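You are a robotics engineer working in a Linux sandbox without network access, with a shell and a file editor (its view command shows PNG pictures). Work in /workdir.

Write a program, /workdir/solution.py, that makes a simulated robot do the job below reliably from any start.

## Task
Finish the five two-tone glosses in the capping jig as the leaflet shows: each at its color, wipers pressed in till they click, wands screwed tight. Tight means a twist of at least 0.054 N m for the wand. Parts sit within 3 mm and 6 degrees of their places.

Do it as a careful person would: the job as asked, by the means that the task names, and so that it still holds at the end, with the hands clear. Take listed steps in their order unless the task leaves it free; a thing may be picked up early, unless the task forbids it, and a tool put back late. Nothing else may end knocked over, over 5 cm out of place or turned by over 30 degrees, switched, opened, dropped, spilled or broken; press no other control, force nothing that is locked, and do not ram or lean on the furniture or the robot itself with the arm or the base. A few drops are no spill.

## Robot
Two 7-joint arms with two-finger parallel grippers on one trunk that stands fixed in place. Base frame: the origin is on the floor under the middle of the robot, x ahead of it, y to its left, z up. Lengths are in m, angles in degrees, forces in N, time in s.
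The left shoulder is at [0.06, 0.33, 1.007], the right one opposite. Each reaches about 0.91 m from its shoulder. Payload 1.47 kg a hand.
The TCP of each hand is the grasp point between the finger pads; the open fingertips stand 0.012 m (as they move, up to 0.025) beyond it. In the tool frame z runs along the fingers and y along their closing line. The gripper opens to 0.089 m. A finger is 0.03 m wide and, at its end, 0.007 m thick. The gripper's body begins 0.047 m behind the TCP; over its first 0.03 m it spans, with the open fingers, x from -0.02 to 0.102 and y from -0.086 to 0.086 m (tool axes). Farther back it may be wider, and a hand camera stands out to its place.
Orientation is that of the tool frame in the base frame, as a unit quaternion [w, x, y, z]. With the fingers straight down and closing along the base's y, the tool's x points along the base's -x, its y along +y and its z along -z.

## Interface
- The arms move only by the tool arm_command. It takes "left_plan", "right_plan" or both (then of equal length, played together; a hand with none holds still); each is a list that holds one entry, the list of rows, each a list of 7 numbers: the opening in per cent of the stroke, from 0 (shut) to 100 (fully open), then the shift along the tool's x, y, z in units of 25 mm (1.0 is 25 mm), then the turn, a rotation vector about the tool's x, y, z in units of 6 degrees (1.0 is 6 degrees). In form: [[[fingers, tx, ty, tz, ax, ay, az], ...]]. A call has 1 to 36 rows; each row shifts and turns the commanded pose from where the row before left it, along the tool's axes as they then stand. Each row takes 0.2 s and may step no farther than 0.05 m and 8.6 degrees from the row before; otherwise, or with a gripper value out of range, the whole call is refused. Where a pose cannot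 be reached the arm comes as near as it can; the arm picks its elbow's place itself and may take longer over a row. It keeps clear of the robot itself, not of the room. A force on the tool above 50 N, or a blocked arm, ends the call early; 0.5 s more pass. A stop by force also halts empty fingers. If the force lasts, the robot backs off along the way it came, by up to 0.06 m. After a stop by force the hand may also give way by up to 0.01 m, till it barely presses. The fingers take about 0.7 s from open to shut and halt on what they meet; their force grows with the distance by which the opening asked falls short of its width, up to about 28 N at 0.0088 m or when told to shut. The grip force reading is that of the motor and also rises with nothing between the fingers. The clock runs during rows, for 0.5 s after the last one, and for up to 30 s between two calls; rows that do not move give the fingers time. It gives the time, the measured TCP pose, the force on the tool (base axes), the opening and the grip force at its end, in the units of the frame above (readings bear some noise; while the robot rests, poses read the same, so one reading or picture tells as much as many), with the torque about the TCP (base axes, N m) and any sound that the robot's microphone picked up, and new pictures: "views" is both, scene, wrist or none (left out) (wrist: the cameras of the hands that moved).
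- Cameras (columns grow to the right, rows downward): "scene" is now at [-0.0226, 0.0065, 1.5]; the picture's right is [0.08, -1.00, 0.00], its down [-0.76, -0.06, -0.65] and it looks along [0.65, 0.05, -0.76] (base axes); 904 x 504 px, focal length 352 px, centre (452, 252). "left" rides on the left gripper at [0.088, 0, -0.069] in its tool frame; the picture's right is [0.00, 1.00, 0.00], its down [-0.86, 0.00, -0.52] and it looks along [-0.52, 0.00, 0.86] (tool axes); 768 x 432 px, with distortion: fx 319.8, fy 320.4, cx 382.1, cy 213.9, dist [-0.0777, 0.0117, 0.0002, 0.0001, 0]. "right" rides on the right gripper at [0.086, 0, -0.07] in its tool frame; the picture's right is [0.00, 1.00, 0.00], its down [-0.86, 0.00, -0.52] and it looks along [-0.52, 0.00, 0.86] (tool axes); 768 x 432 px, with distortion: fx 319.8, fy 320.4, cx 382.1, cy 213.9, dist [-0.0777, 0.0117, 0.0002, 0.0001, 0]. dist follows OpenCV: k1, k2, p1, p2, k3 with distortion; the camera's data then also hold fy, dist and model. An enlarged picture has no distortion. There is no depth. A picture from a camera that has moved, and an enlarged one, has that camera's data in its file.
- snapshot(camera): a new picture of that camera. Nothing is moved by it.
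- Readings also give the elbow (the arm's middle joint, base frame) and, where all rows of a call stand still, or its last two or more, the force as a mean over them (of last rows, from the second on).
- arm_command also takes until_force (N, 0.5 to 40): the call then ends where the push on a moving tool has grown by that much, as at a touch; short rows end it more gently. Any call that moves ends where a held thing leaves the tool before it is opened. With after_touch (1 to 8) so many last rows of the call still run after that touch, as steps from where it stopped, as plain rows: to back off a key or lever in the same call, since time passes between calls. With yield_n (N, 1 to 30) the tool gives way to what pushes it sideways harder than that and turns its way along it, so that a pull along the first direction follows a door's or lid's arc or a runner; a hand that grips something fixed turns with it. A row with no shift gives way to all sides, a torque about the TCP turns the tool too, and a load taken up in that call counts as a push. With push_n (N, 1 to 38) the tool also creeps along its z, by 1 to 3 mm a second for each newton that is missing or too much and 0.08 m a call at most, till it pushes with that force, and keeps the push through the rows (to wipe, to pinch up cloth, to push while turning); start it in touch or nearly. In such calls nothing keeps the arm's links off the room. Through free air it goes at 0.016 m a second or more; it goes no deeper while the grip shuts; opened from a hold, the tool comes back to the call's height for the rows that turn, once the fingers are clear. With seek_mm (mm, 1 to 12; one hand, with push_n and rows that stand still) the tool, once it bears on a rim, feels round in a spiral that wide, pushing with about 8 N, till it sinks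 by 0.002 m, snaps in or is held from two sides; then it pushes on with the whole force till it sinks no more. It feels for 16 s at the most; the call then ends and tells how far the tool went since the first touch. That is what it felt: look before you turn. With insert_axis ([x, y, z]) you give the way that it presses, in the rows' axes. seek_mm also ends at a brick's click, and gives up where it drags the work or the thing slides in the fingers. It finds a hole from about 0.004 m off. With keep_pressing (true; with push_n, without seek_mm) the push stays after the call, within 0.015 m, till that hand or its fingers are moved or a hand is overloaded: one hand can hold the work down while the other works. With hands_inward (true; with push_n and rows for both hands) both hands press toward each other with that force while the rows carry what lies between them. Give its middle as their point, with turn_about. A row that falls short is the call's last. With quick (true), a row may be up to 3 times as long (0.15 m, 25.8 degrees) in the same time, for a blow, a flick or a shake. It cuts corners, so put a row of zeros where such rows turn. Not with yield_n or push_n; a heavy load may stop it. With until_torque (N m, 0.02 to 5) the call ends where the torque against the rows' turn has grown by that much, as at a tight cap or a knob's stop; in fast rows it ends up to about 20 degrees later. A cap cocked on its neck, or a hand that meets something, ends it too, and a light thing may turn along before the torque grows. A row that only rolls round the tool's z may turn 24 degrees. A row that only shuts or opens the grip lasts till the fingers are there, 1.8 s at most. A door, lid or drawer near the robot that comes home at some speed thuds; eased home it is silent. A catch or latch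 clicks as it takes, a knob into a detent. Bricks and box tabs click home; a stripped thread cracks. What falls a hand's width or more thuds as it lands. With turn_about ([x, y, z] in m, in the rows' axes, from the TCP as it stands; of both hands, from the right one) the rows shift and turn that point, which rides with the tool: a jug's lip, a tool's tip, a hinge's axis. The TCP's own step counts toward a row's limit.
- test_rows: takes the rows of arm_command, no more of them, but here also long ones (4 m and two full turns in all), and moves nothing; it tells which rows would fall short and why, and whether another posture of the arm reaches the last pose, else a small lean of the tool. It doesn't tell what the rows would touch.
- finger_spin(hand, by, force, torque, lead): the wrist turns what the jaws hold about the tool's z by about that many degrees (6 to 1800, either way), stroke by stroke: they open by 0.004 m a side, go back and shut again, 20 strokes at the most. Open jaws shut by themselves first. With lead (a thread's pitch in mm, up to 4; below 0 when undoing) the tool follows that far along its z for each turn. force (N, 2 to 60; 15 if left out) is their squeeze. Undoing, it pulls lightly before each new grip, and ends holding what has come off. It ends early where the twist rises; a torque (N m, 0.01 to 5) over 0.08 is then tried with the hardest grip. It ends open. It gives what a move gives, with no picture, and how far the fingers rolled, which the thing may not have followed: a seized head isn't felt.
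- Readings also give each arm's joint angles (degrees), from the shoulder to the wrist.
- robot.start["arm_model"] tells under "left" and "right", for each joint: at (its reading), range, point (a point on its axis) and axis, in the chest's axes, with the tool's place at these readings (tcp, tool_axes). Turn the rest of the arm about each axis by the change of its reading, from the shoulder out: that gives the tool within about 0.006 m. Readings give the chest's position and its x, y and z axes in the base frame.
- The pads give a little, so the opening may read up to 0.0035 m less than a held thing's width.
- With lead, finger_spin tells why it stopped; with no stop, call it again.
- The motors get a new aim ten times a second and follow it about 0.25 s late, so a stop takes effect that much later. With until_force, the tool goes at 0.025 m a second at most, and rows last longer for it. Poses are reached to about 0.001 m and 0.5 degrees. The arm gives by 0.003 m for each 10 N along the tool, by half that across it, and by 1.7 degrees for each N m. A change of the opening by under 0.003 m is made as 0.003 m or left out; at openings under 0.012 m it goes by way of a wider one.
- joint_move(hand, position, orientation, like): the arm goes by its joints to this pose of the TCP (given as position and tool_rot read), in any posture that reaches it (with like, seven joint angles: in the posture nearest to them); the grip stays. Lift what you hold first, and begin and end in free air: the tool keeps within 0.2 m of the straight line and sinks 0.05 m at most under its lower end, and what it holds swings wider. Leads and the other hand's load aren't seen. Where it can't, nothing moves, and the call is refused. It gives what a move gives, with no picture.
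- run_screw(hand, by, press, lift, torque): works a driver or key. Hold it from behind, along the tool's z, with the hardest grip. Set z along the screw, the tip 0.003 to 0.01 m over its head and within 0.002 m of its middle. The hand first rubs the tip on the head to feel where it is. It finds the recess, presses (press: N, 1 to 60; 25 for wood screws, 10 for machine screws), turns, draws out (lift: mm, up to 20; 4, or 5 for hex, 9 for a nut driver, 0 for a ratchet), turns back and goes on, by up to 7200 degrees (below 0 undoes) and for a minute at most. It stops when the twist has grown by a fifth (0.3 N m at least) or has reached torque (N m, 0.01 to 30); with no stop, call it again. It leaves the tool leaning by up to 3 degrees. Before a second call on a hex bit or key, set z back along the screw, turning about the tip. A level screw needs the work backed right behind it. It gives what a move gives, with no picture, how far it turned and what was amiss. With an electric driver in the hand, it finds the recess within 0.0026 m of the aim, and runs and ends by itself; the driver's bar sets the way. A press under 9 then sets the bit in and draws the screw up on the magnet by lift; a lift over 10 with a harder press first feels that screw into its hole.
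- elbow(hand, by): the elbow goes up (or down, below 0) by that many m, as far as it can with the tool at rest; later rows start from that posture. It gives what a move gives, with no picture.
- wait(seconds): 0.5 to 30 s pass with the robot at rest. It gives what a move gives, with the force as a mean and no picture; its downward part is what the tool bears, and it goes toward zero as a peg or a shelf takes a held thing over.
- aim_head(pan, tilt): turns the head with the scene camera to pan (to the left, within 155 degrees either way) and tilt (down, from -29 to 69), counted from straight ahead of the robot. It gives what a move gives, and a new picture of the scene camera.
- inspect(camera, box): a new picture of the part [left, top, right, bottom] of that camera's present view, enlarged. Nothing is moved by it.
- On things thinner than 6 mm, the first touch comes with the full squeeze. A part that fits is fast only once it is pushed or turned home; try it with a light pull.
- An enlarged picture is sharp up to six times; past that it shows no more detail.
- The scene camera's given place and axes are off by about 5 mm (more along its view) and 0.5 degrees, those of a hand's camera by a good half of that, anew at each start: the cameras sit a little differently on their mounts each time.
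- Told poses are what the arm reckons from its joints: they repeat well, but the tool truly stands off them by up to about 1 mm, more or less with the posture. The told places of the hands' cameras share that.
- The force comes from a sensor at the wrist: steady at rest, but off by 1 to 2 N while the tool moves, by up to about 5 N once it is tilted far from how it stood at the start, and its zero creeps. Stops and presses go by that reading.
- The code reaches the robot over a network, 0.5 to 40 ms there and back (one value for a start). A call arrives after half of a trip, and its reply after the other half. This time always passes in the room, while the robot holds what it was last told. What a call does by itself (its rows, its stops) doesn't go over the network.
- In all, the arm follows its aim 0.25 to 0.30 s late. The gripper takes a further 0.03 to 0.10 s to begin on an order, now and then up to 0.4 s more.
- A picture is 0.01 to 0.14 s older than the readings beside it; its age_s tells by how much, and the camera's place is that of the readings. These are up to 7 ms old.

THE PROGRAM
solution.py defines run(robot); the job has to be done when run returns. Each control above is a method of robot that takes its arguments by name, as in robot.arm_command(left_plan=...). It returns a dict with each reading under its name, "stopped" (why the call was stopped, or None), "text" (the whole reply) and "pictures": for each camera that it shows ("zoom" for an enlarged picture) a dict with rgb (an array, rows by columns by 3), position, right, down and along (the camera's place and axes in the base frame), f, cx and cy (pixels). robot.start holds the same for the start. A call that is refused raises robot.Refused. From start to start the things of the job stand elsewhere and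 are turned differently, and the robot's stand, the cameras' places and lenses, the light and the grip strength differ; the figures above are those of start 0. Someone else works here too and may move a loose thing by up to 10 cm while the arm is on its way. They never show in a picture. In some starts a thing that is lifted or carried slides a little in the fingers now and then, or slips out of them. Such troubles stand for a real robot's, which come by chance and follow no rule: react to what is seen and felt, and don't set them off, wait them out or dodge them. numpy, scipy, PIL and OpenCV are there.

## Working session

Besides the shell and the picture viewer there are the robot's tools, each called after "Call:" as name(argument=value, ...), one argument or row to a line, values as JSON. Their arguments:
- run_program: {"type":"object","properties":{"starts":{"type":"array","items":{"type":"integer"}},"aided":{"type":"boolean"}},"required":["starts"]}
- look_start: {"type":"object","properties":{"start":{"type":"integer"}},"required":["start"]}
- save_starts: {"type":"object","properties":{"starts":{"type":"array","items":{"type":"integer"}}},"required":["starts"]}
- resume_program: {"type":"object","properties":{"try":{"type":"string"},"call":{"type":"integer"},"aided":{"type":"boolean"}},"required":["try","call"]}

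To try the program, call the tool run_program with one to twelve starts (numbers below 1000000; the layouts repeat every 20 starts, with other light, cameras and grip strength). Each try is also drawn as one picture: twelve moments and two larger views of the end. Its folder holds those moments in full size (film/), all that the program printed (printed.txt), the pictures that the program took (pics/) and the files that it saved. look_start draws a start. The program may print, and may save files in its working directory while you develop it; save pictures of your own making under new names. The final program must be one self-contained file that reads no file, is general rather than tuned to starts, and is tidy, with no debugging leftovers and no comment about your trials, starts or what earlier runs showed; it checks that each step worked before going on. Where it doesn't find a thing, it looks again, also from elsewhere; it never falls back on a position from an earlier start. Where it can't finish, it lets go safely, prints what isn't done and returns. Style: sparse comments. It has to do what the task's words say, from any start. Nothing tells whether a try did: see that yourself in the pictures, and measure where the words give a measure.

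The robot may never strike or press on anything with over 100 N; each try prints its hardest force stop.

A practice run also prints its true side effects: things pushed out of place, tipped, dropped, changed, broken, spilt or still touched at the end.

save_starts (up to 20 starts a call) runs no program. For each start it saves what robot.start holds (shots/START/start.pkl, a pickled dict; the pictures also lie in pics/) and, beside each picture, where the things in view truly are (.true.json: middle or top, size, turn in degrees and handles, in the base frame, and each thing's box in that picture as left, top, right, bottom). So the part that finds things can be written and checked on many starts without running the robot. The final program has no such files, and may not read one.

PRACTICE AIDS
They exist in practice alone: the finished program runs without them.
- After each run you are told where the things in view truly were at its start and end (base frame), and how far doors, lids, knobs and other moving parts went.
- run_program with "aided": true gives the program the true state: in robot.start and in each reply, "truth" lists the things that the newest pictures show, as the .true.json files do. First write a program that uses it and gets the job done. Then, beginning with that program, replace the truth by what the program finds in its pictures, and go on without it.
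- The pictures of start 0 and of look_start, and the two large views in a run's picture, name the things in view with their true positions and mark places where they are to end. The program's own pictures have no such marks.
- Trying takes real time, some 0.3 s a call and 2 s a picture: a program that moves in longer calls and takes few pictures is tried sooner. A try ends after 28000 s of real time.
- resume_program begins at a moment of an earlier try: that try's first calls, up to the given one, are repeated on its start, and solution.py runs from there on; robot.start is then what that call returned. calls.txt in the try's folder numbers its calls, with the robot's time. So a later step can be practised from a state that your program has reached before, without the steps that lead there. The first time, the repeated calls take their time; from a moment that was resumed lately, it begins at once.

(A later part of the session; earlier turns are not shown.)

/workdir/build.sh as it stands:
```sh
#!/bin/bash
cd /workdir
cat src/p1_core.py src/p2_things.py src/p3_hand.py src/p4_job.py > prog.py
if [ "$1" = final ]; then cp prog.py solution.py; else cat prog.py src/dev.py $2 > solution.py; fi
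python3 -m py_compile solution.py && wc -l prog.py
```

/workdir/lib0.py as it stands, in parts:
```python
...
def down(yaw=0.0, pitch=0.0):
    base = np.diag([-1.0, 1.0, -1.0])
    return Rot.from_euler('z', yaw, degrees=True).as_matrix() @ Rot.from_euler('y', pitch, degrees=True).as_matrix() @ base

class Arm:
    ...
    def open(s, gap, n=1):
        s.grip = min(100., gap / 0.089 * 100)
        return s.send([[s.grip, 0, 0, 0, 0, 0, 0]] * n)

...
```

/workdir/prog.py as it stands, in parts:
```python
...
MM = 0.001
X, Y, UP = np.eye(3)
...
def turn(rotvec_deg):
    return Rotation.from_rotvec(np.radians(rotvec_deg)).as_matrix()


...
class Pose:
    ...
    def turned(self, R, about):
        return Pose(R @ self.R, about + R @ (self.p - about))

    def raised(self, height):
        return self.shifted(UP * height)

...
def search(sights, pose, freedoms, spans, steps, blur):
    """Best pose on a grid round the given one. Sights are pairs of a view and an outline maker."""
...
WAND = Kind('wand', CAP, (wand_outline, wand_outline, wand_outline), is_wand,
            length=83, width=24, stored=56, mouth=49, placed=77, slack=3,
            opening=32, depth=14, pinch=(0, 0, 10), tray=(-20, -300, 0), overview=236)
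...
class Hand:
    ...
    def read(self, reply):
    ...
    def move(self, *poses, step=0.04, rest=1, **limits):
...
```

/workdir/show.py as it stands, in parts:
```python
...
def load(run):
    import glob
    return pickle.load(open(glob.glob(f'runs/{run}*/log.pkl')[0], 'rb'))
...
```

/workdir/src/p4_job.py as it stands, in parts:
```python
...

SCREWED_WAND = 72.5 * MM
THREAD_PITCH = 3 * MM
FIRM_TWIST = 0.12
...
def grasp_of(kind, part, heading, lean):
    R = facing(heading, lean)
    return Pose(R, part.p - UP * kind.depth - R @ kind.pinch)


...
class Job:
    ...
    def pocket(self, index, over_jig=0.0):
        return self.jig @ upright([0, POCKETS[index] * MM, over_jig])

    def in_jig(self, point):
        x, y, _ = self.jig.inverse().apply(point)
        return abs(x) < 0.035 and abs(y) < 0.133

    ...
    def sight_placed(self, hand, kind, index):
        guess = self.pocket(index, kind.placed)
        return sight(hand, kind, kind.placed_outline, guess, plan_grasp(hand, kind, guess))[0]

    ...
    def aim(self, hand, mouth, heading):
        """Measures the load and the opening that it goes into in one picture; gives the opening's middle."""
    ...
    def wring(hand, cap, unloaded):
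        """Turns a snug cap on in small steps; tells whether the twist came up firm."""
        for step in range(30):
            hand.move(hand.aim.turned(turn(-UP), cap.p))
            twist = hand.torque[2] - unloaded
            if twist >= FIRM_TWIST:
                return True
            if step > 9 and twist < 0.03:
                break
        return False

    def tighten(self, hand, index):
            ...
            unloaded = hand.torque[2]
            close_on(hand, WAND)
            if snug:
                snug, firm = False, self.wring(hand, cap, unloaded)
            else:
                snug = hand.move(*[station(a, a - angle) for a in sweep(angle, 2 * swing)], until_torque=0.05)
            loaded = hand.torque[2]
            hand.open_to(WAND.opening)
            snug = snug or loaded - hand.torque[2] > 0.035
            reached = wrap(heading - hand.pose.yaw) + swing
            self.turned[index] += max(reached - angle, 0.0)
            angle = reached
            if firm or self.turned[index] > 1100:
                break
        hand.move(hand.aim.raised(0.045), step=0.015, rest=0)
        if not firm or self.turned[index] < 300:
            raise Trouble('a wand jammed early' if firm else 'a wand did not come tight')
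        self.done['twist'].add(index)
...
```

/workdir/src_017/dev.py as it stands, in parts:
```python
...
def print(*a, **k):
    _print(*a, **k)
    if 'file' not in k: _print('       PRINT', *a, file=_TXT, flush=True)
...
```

```bash
cd /workdir && cat > t_yaw.py <<'E'
import pickle,sys,glob,numpy as np
for r in sorted(glob.glob(f'runs/{sys.argv[1]}*')):
    L=pickle.load(open(r+'/log.pkl','rb'))
    seq={}
    for e in L:
        for t in e['truth'] or []:
            if t['name']=='wand' and t['centre'][2]>0.82 and t['centre'][2]<0.833:
                k=round(t['centre'][1],2)
                v=(t['yaw'],t['centre'][2])
                if not seq.get(k) or seq[k][-1]!=v: seq.setdefault(k,[]).append(v)
    print(r)
    for k in sorted(seq): print('  ',k,seq[k], 'turned',(seq[k][0][0]-seq[k][-1][0])%360+360)
E
python3 t_yaw.py 018; grep -n "tighten" runs/018_start93/log.txt | sed -n 55,100p | cut -c1-170
```

```text
runs/018_start52
   0.0 [(-70.0, 0.829), (108.0, 0.825)] turned 542.0
   0.05 [(-71.0, 0.829), (107.0, 0.825)] turned 542.0
   0.1 [(-71.0, 0.829), (107.0, 0.825)] turned 542.0
   0.15 [(-71.0, 0.829), (108.0, 0.825)] turned 541.0
   0.2 [(-70.0, 0.829)] turned 360.0
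runs/018_start66
   0.05 [(-65.0, 0.829), (116.0, 0.825)] turned 539.0
   0.1 [(-67.0, 0.829), (111.0, 0.825)] turned 542.0
   0.15 [(-67.0, 0.829), (111.0, 0.825)] turned 542.0
   0.2 [(-68.0, 0.829), (110.0, 0.825)] turned 542.0
   0.25 [(-62.0, 0.829)] turned 360.0
runs/018_start72
   0.0 [(-70.0, 0.829), (117.0, 0.825)] turned 533.0
   0.05 [(-71.0, 0.829), (107.0, 0.825)] turned 542.0
   0.1 [(-72.0, 0.829), (107.0, 0.825)] turned 541.0
   0.15 [(-71.0, 0.829), (108.0, 0.825)] turned 541.0
   0.2 [(-70.0, 0.829)] turned 360.0
runs/018_start74
   0.0 [(-58.0, 0.829), (121.0, 0.825)] turned 541.0
   0.05 [(-59.0, 0.829), (119.0, 0.825)] turned 542.0
   0.1 [(-60.0, 0.829), (118.0, 0.825)] turned 542.0
   0.15 [(-61.0, 0.829), (117.0, 0.825)] turned 542.0
   0.2 [(-58.0, 0.829)] turned 360.0
runs/018_start79
   -0.1 [(-68.0, 0.829), (110.0, 0.825)] turned 542.0
   -0.05 [(-69.0, 0.829), (110.0, 0.825)] turned 541.0
   0.0 [(-73.0, 0.829), (106.0, 0.825)] turned 541.0
   0.05 [(-71.0, 0.829), (108.0, 0.825)] turned 541.0
   0.1 [(-72.0, 0.829)] turned 360.0
runs/018_start93
   -0.05 [(-63.0, 0.829), (116.0, 0.825)] turned 541.0
   0.0 [(-50.0, 0.829), (128.0, 0.825)] turned 542.0
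   0.05 [(-64.0, 0.829), (114.0, 0.825)] turned 542.0
   0.1 [(-65.0, 0.829), (114.0, 0.825)] turned 541.0
   0.15 [(-66.0, 0.829)] turned 360.0
495: 367 t=608 r tighten/wring/move n=2  p=[724.5 -52.2 862.4] h=59.3 l=14.2 gap=23.5 gf=25.1 F=[0.6, -0.3, 0.4] Tz=0.1   
496: 368 t=609 r tighten/wring/move n=2  p=[724.5 -52.2 862.4] h=58.4 l=14.1 gap=23.5 gf=25.2 F=[0.5, -0.3, 0.4] Tz=0.11   
497: 369 t=610 r tighten/wring/move n=2  p=[724.4 -52.2 862.4] h=57.3 l=14.2 gap=23.5 gf=25.2 F=[0.5, -0.3, 0.3] Tz=0.1   
498: 370 t=611 r tighten/wring/move n=2  p=[724.6 -52.2 862.3] h=56.1 l=14.1 gap=23.5 gf=24.9 F=[-0.1, -0.3, 0.3] Tz=0.1   
499: 371 t=612 r tighten/wring/move n=2  p=[724.6 -52.1 862.3] h=55.4 l=14.1 gap=23.5 gf=24.6 F=[0.2, -0.4, 0.4] Tz=0.11   
500: 372 t=613 r tighten/wring/move n=2  p=[724.6 -52.2 862.3] h=54.2 l=14.1 gap=23.5 gf=24.8 F=[0.2, -0.1, 0.2] Tz=0.11   
501: 373 t=614 r tighten/wring/move n=2  p=[724.5 -52.2 862.3] h=53.4 l=14.1 gap=23.5 gf=24.7 F=[0.4, -0.1, 0.1] Tz=0.13   
502: 374 t=615 r tighten/wring/move n=2  p=[724.5 -52.2 862.3] h=52.3 l=14.2 gap=23.5 gf=25.2 F=[0.3, 0.0, 0.4] Tz=0.11   
503: 375 t=616 r tighten/wring/move n=2  p=[724.5 -52.2 862.3] h=51.2 l=14.2 gap=23.5 gf=25.2 F=[0.4, -0.2, 0.4] Tz=0.12   
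504: 376 t=617 r tighten/wring/move n=2  p=[724.6 -52.2 862.3] h=50.1 l=14.1 gap=23.5 gf=24.7 F=[0.0, -0.1, 0.2] Tz=0.12   
505: 377 t=618 r tighten/wring/move n=2  p=[724.6 -52.1 862.3] h=49.3 l=14.1 gap=23.5 gf=25.4 F=[0.2, -0.2, 0.3] Tz=0.11   
506: 378 t=618 r tighten/wring/move n=2  p=[724.5 -52.1 862.3] h=48.3 l=14.1 gap=23.5 gf=25.4 F=[0.0, -0.3, 0.3] Tz=0.12   
507: 379 t=619 r tighten/wring/move n=2  p=[724.7 -52.1 862.3] h=47.3 l=14.0 gap=23.5 gf=25.2 F=[-1.5, 0.0, 0.6] Tz=0.22   
508: 380 t=620 r tighten/open_to n=1  p=[724.9 -52.4 862.5] h=46.8 l=13.9 gap=32.1 gf=0.1 F=[0.0, -0.1, 0.3] Tz=0.01   
509: 381 t=622 r tighten/move n=4  p=[724.7 -52.  907.9] h=46.8 l=14.1 gap=32.1 gf=0.0 F=[0.2, -0.2, 0.4] Tz=0.02   
512: 383 inspect tighten/sight_placed/sight {'camera': 'right', 'box': [255, 176, 510, 319]}
513:       fit tighten/sight_placed/sight/locate wand_outline p=[725.9  -1.  871.2] yaw=-0.1 tilt=0.0 share=0.96 moved=[0.3 0.1 0. ] err=[ 0.9 -1.   0.2] dyaw=-40.1 truet
514: 384 t=626 r tighten/reach_round/move n=7  p=[724.7  -4.4 910.2] h=71.4 l=20.9 gap=32.1 gf=0.0 F=[0.1, -0.1, 0.3] Tz=0.03   
515: 385 t=627 r tighten/reach_round/home_in/move n=2  p=[724.9  -4.2 901.1] h=71.4 l=20.9 gap=32.1 gf=0.0 F=[0.0, -0.3, 0.5] Tz=0.02   
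516: 386 t=629 r tighten/reach_round/move n=8 {'until_force': 4} p=[725.   -5.2 866.1] h=71.2 l=21.0 gap=32.1 gf=0.0 F=[-0.1, -0.1, 0.2] Tz=0.02   
517: 387 t=630 r tighten/close_on/open_to n=1  p=[725.   -5.2 866.2] h=71.2 l=21.0 gap=24.0 gf=24.7 F=[-0.1, -0.1, 0.5] Tz=0.01   
518: 388 t=633 r tighten/move n=13 {'until_torque': 0.05} p=[722.2  -0.1 865.4] h=-18.6 l=20.8 gap=24.0 gf=25.0 F=[0.0, -0.6, 0.7] Tz=0.02   
519: 389 t=634 r tighten/open_to n=1  p=[722.2  -0.2 865.3] h=-18.6 l=20.8 gap=32.1 gf=0.0 F=[0.2, -0.2, 0.3] Tz=0.02   
520: 390 t=637 r tighten/move n=13  p=[724.2  -4.8 864.9] h=71.4 l=21.0 gap=32.1 gf=0.1 F=[0.1, -0.1, 0.2] Tz=0.02   
521: 391 t=638 r tighten/close_on/open_to n=1  p=[724.2  -4.8 864.9] h=71.2 l=21.0 gap=24.0 gf=25.1 F=[0.1, -0.1, 0.3] Tz=0.02   
522: 392 t=641 r tighten/move n=13 {'until_torque': 0.05} p=[722.1   0.4 864.3] h=-18.3 l=20.8 gap=24.0 gf=24.8 F=[0.2, -0.4, 0.3] Tz=0.02   
523: 393 t=642 r tighten/open_to n=1  p=[722.1   0.4 864.4] h=-18.3 l=20.8 gap=32.1 gf=0.1 F=[0.1, -0.2, 0.3] Tz=0.01   
524: 394 t=645 r tighten/move n=13  p=[724.   -5.2 864.1] h=71.3 l=21.1 gap=32.1 gf=0.1 F=[-0.2, -0.2, 0.2] Tz=0.0   
525: 395 t=646 r tighten/close_on/open_to n=1  p=[724.   -5.2 864. ] h=71.3 l=21.1 gap=24.0 gf=24.9 F=[-0.2, -0.1, 0.3] Tz=0.01   
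526: 396 t=649 r tighten/move n=13 {'until_torque': 0.05} p=[721.5   0.3 863.5] h=-18.4 l=20.9 gap=24.0 gf=25.0 F=[-0.1, -0.4, 2.4] Tz=0.02   
527: 397 t=650 r tighten/open_to n=1  p=[721.2   0.3 862.7] h=-18.4 l=20.9 gap=32.1 gf=0.0 F=[0.4, -0.2, 0.4] Tz=0.02   
528: 398 t=654 r tighten/move n=13  p=[724.9  -5.2 864.7] h=71.3 l=20.9 gap=32.1 gf=0.2 F=[0.0, -0.2, 0.2] Tz=0.0   
529: 399 t=655 r tighten/close_on/open_to n=1  p=[724.9  -5.3 864.7] h=71.3 l=20.9 gap=24.0 gf=24.7 F=[-0.2, -0.3, 0.3] Tz=0.0   
530: 400 t=658 r tighten/move n=13 {'until_torque': 0.05} p=[722.1  -0.3 863.8] h=-18.9 l=21.1 gap=24.0 gf=24.5 F=[-0.3, -0.4, 2.5] Tz=0.01   
531: 401 t=659 r tighten/open_to n=1  p=[722.   -0.3 862.8] h=-18.8 l=21.1 gap=32.1 gf=0.1 F=[0.3, -0.1, 0.3] Tz=0.02   
532: 402 t=662 r tighten/move n=13  p=[724.   -5.5 863.3] h=71.1 l=20.8 gap=32.1 gf=0.1 F=[-0.1, -0.2, 0.2] Tz=0.01   
533: 403 t=663 r tighten/close_on/open_to n=1  p=[724.   -5.5 863.2] h=71.1 l=20.8 gap=24.0 gf=25.2 F=[-0.2, -0.2, 0.3] Tz=0.01   
534: 404 t=666 r tighten/move n=13 {'until_torque': 0.05} p=[721.5  -0.5 862.8] h=-19.0 l=20.9 gap=24.0 gf=24.6 F=[-0.6, -0.2, 2.3] Tz=0.01   
535: 405 t=667 r tighten/open_to n=1  p=[721.4  -0.5 862.6] h=-19.0 l=20.9 gap=32.1 gf=0.0 F=[0.1, -0.1, 0.2] Tz=0.01   
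536: 406 t=670 r tighten/move n=13  p=[724.5  -5.7 862.2] h=71.2 l=20.8 gap=32.1 gf=0.1 F=[0.0, -0.4, 0.3] Tz=0.01   
537: 407 t=671 r tighten/close_on/open_to n=1  p=[724.5  -5.6 862.1] h=71.2 l=20.9 gap=24.0 gf=24.7 F=[-0.2, -0.2, 0.3] Tz=0.01   
538: 408 t=674 r tighten/move n=13 {'until_torque': 0.05} p=[721.7  -0.9 861.7] h=-8.7 l=20.6 gap=24.0 gf=24.8 F=[-0.5, 0.2, 0.2] Tz=0.04 stopped in row 12 (right hand): 
539: 409 t=675 r tighten/open_to n=1  p=[721.8  -0.9 861.8] h=-8.7 l=20.6 gap=32.1 gf=0.1 F=[0.0, -0.5, 0.3] Tz=0.03   
540: 410 t=678 r tighten/move n=12  p=[723.9  -5.2 862.3] h=71.2 l=21.0 gap=32.1 gf=0.0 F=[0.0, -0.2, 0.2] Tz=0.01   
541: 411 t=679 r tighten/close_on/open_to n=1  p=[723.9  -5.2 862.3] h=71.2 l=21.0 gap=23.5 gf=25.3 F=[0.1, -0.3, 0.2] Tz=0.02   
542: 412 t=680 r tighten/wring/move n=2  p=[724.1  -4.7 862.3] h=70.3 l=20.9 gap=23.5 gf=24.9 F=[-0.7, -1.0, 0.7] Tz=0.03   
```

```bash
cd /workdir && cat > t_ramp.py <<'E'
import re,glob,numpy as np
rows=[];peaks=[]
for f in glob.glob('runs/01[678]*/log.txt'):
    L=[l for l in open(f) if 'Tz=' in l and 'tighten' in l]
    seq=[]
    for i,l in enumerate(L):
        tz=float(re.search(r'Tz=(\S+)',l).group(1))
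        if 'wring' in l: seq.append(tz)
        elif seq:
            s=np.array(seq)-tz
            if s[-1]>0.06:
                peaks.append((round(s[-1],2), round(s[-1]-s[-2],2), len(s)))
                if s[-1]-s[-2]>0.05: rows.append(s[::-1][:-3])
            seq=[]
for k in range(26):
    v=[r[k] for r in rows if len(r)>k]
    if v: print(k,len(v),f'{np.mean(v):.3f} {np.std(v):.3f} max {np.max(v):.2f}')
print(len(peaks),sorted(peaks)[:30], sorted(peaks)[-10:])
E
python3 t_ramp.py
```

```text
0 110 0.234 0.062 max 0.44
1 110 0.094 0.010 max 0.11
2 109 0.094 0.008 max 0.11
3 108 0.093 0.010 max 0.11
4 108 0.094 0.009 max 0.11
5 107 0.093 0.010 max 0.11
6 106 0.090 0.011 max 0.12
7 101 0.089 0.011 max 0.11
8 89 0.084 0.011 max 0.11
9 78 0.082 0.011 max 0.10
10 69 0.078 0.013 max 0.10
11 61 0.074 0.014 max 0.10
12 53 0.071 0.011 max 0.09
13 49 0.066 0.013 max 0.09
14 44 0.064 0.009 max 0.08
15 37 0.060 0.010 max 0.08
16 28 0.058 0.011 max 0.08
17 21 0.052 0.011 max 0.07
18 9 0.048 0.017 max 0.07
19 5 0.046 0.010 max 0.06
20 3 0.047 0.009 max 0.06
21 2 0.030 0.010 max 0.04
22 2 0.030 0.000 max 0.03
23 2 0.025 0.005 max 0.03
125 [(np.float64(0.1), np.float64(0.02), 15), (np.float64(0.11), np.float64(0.01), 16), (np.float64(0.11), np.float64(0.02), 17), (np.float64(0.11), np.float64(0.02), 21), (np.float64(0.12), np.float64(0.01), 20), (np.float64(0.12), np.float64(0.03), 14), (np.float64(0.12), np.float64(0.04), 13), (np.float64(0.12), np.float64(0.04), 23), (np.float64(0.13), np.float64(0.03), 14), (np.float64(0.13), np.float64(0.03), 16), (np.float64(0.13), np.float64(0.04), 18), (np.float64(0.14), np.float64(0.03), 16), (np.float64(0.14), np.float64(0.04), 15), (np.float64(0.14), np.float64(0.07), 15), (np.float64(0.15), np.float64(0.05), 16), (np.float64(0.15), np.float64(0.07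), 16), (np.float64(0.15), np.float64(0.07), 21), (np.float64(0.16), np.float64(0.04), 11), (np.float64(0.16), np.float64(0.06), 11), (np.float64(0.16), np.float64(0.07), 21), (np.float64(0.16), np.float64(0.07), 27), (np.float64(0.16), np.float64(0.08), 13), (np.float64(0.17), np.float64(0.07), 12), (np.float64(0.17), np.float64(0.07), 12), (np.float64(0.17), np.float64(0.07), 19), (np.float64(0.17), np.float64(0.08), 11), (np.float64(0.17), np.float64(0.08), 20), (np.float64(0.17), np.float64(0.08), 21), (np.float64(0.17), np.float64(0.09), 20), (np.float64(0.18), np.float64(0.07), 19)] [(np.float64(0.33), np.float64(0.23), 22), (np.float64(0.33), np.float64(0.24), 14), (np.float64(0.34), np.float64(0.24), 15), (np.float64(0.36), np.float64(0.26), 13), (np.float64(0.37), np.float64(0.28), 22), (np.float64(0.38), np.float64(0.28), 11), (np.float64(0.4), np.float64(0.29), 18), (np.float64(0.4), np.float64(0.3), 14), (np.float64(0.41), np.float64(0.32), 16), (np.float64(0.44), np.float64(0.35), 13)]
```

```bash
cd /workdir && python3 - <<'E'
p='src/p4_job.py'
s=open(p).read()
s=s.replace('''        for step in range(30):
            hand.move(hand.aim.turned(turn(-UP), cap.p))
            twist = hand.torque[2] - unloaded
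''','''        twist = 0.0
        for step in range(40):
            hand.move(hand.aim.turned(turn(-UP * (1.0 if twist < 0.07 else 0.5)), cap.p))
            twist = hand.torque[2] - unloaded
''')
s=s.replace('''            snug = snug or loaded - hand.torque[2] > 0.035
''','''            released = loaded - hand.torque[2]
            snug, firm = snug or released > 0.035, firm and released > FIRM_TWIST - 0.015
''')
open(p,'w').write(s)
E
./build.sh dev; python3 fake.py; awk 'length>120' prog.py; sed -n '/# ---- screwing/,/the order of work/p' src/p4_job.py
```

```text
1050 prog.py
undefined set()
unused {'__init__', '__matmul__', 'run'} set()
unknown attrs {'__dict__'}
    # ---- screwing

    @staticmethod
    def wring(hand, cap, unloaded):
        """Turns a snug cap on in small steps; tells whether the twist came up firm."""
        twist = 0.0
        for step in range(40):
            hand.move(hand.aim.turned(turn(-UP * (1.0 if twist < 0.07 else 0.5)), cap.p))
            twist = hand.torque[2] - unloaded
            if twist >= FIRM_TWIST:
                return True
            if step > 9 and twist < 0.03:
                break
        return False

    def tighten(self, hand, index):
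        """Turns a wand in strokes about its own axis, following the thread down."""
        cap = self.sight_placed(hand, WAND, index)
        heading = hand.heading_to(cap.p)
        swing = 70 if hand.lean_for([(cap.p + UP * 0.05, heading)]) == 0 else 45
        lean = hand.lean_for([(cap.p + UP * 0.05, heading + k * swing) for k in (-1, 0, 1)])

        def station(angle, further=0.0):
            sunk = min(THREAD_PITCH * (self.turned[index] + further) / 360, WAND.placed - SCREWED_WAND)
            return grasp_of(WAND, cap.raised(-sunk), heading + swing - angle, lean)

        def sweep(first, last):
            return np.linspace(first, last, math.ceil(abs(last - first) / 8) + 1)[1:]

        reach_round(hand, WAND, station(0))
        angle, snug, firm = 0.0, False, False
        for _ in range(30):
            if angle > 2 * swing - 30:
                hand.move(*map(station, sweep(angle, 0)))
                angle = 0.0
            unloaded = hand.torque[2]
            close_on(hand, WAND)
            if snug:
                snug, firm = False, self.wring(hand, cap, unloaded)
            else:
                snug = hand.move(*[station(a, a - angle) for a in sweep(angle, 2 * swing)], until_torque=0.05)
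            loaded = hand.torque[2]
            hand.open_to(WAND.opening)
            released = loaded - hand.torque[2]
            snug, firm = snug or released > 0.035, firm and released > FIRM_TWIST - 0.015
            reached = wrap(heading - hand.pose.yaw) + swing
            self.turned[index] += max(reached - angle, 0.0)
            angle = reached
            if firm or self.turned[index] > 1100:
                break
        hand.move(hand.aim.raised(0.045), step=0.015, rest=0)
        if not firm or self.turned[index] < 300:
            raise Trouble('a wand jammed early' if firm else 'a wand did not come tight')
        self.done['twist'].add(index)

    # ---- the order of work
```

```bash
cd /workdir && python3 - <<'E'
p='src/p4_job.py'
s=open(p).read()
s=s.replace('''    def in_jig(self, point):''','''    def sunk(self, index, further=0.0):
        """How far the thread has drawn a wand down."""
        return min(THREAD_PITCH * (self.turned[index] + further) / 360, THREAD_LENGTH)

    def in_jig(self, point):''')
s=s.replace("SCREWED_WAND = 72.5 * MM\n","THREAD_LENGTH = 4.5 * MM\n")
s=s.replace("guess = self.pocket(index, kind.placed)\n","guess = self.pocket(index, kind.placed - self.sunk(index))\n")
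s=s.replace("cap = self.sight_placed(hand, WAND, index)\n","cap = self.sight_placed(hand, WAND, index).raised(self.sunk(index))\n")
s=s.replace('''            sunk = min(THREAD_PITCH * (self.turned[index] + further) / 360, WAND.placed - SCREWED_WAND)
            return grasp_of(WAND, cap.raised(-sunk), heading + swing - angle, lean)
''','''            return grasp_of(WAND, cap.raised(-self.sunk(index, further)), heading + swing - angle, lean)
''')
open(p,'w').write(s)
E
./build.sh dev; python3 fake.py; awk 'length>120' prog.py; grep -n "SCREWED\|sunk" prog.py
```

```text
1053 prog.py
undefined set()
unused {'run', '__init__', '__matmul__'} set()
unknown attrs {'__dict__'}
716:    def sunk(self, index, further=0.0):
810:        guess = self.pocket(index, kind.placed - self.sunk(index))
944:        cap = self.sight_placed(hand, WAND, index).raised(self.sunk(index))
950:            return grasp_of(WAND, cap.raised(-self.sunk(index, further)), heading + swing - angle, lean)
```

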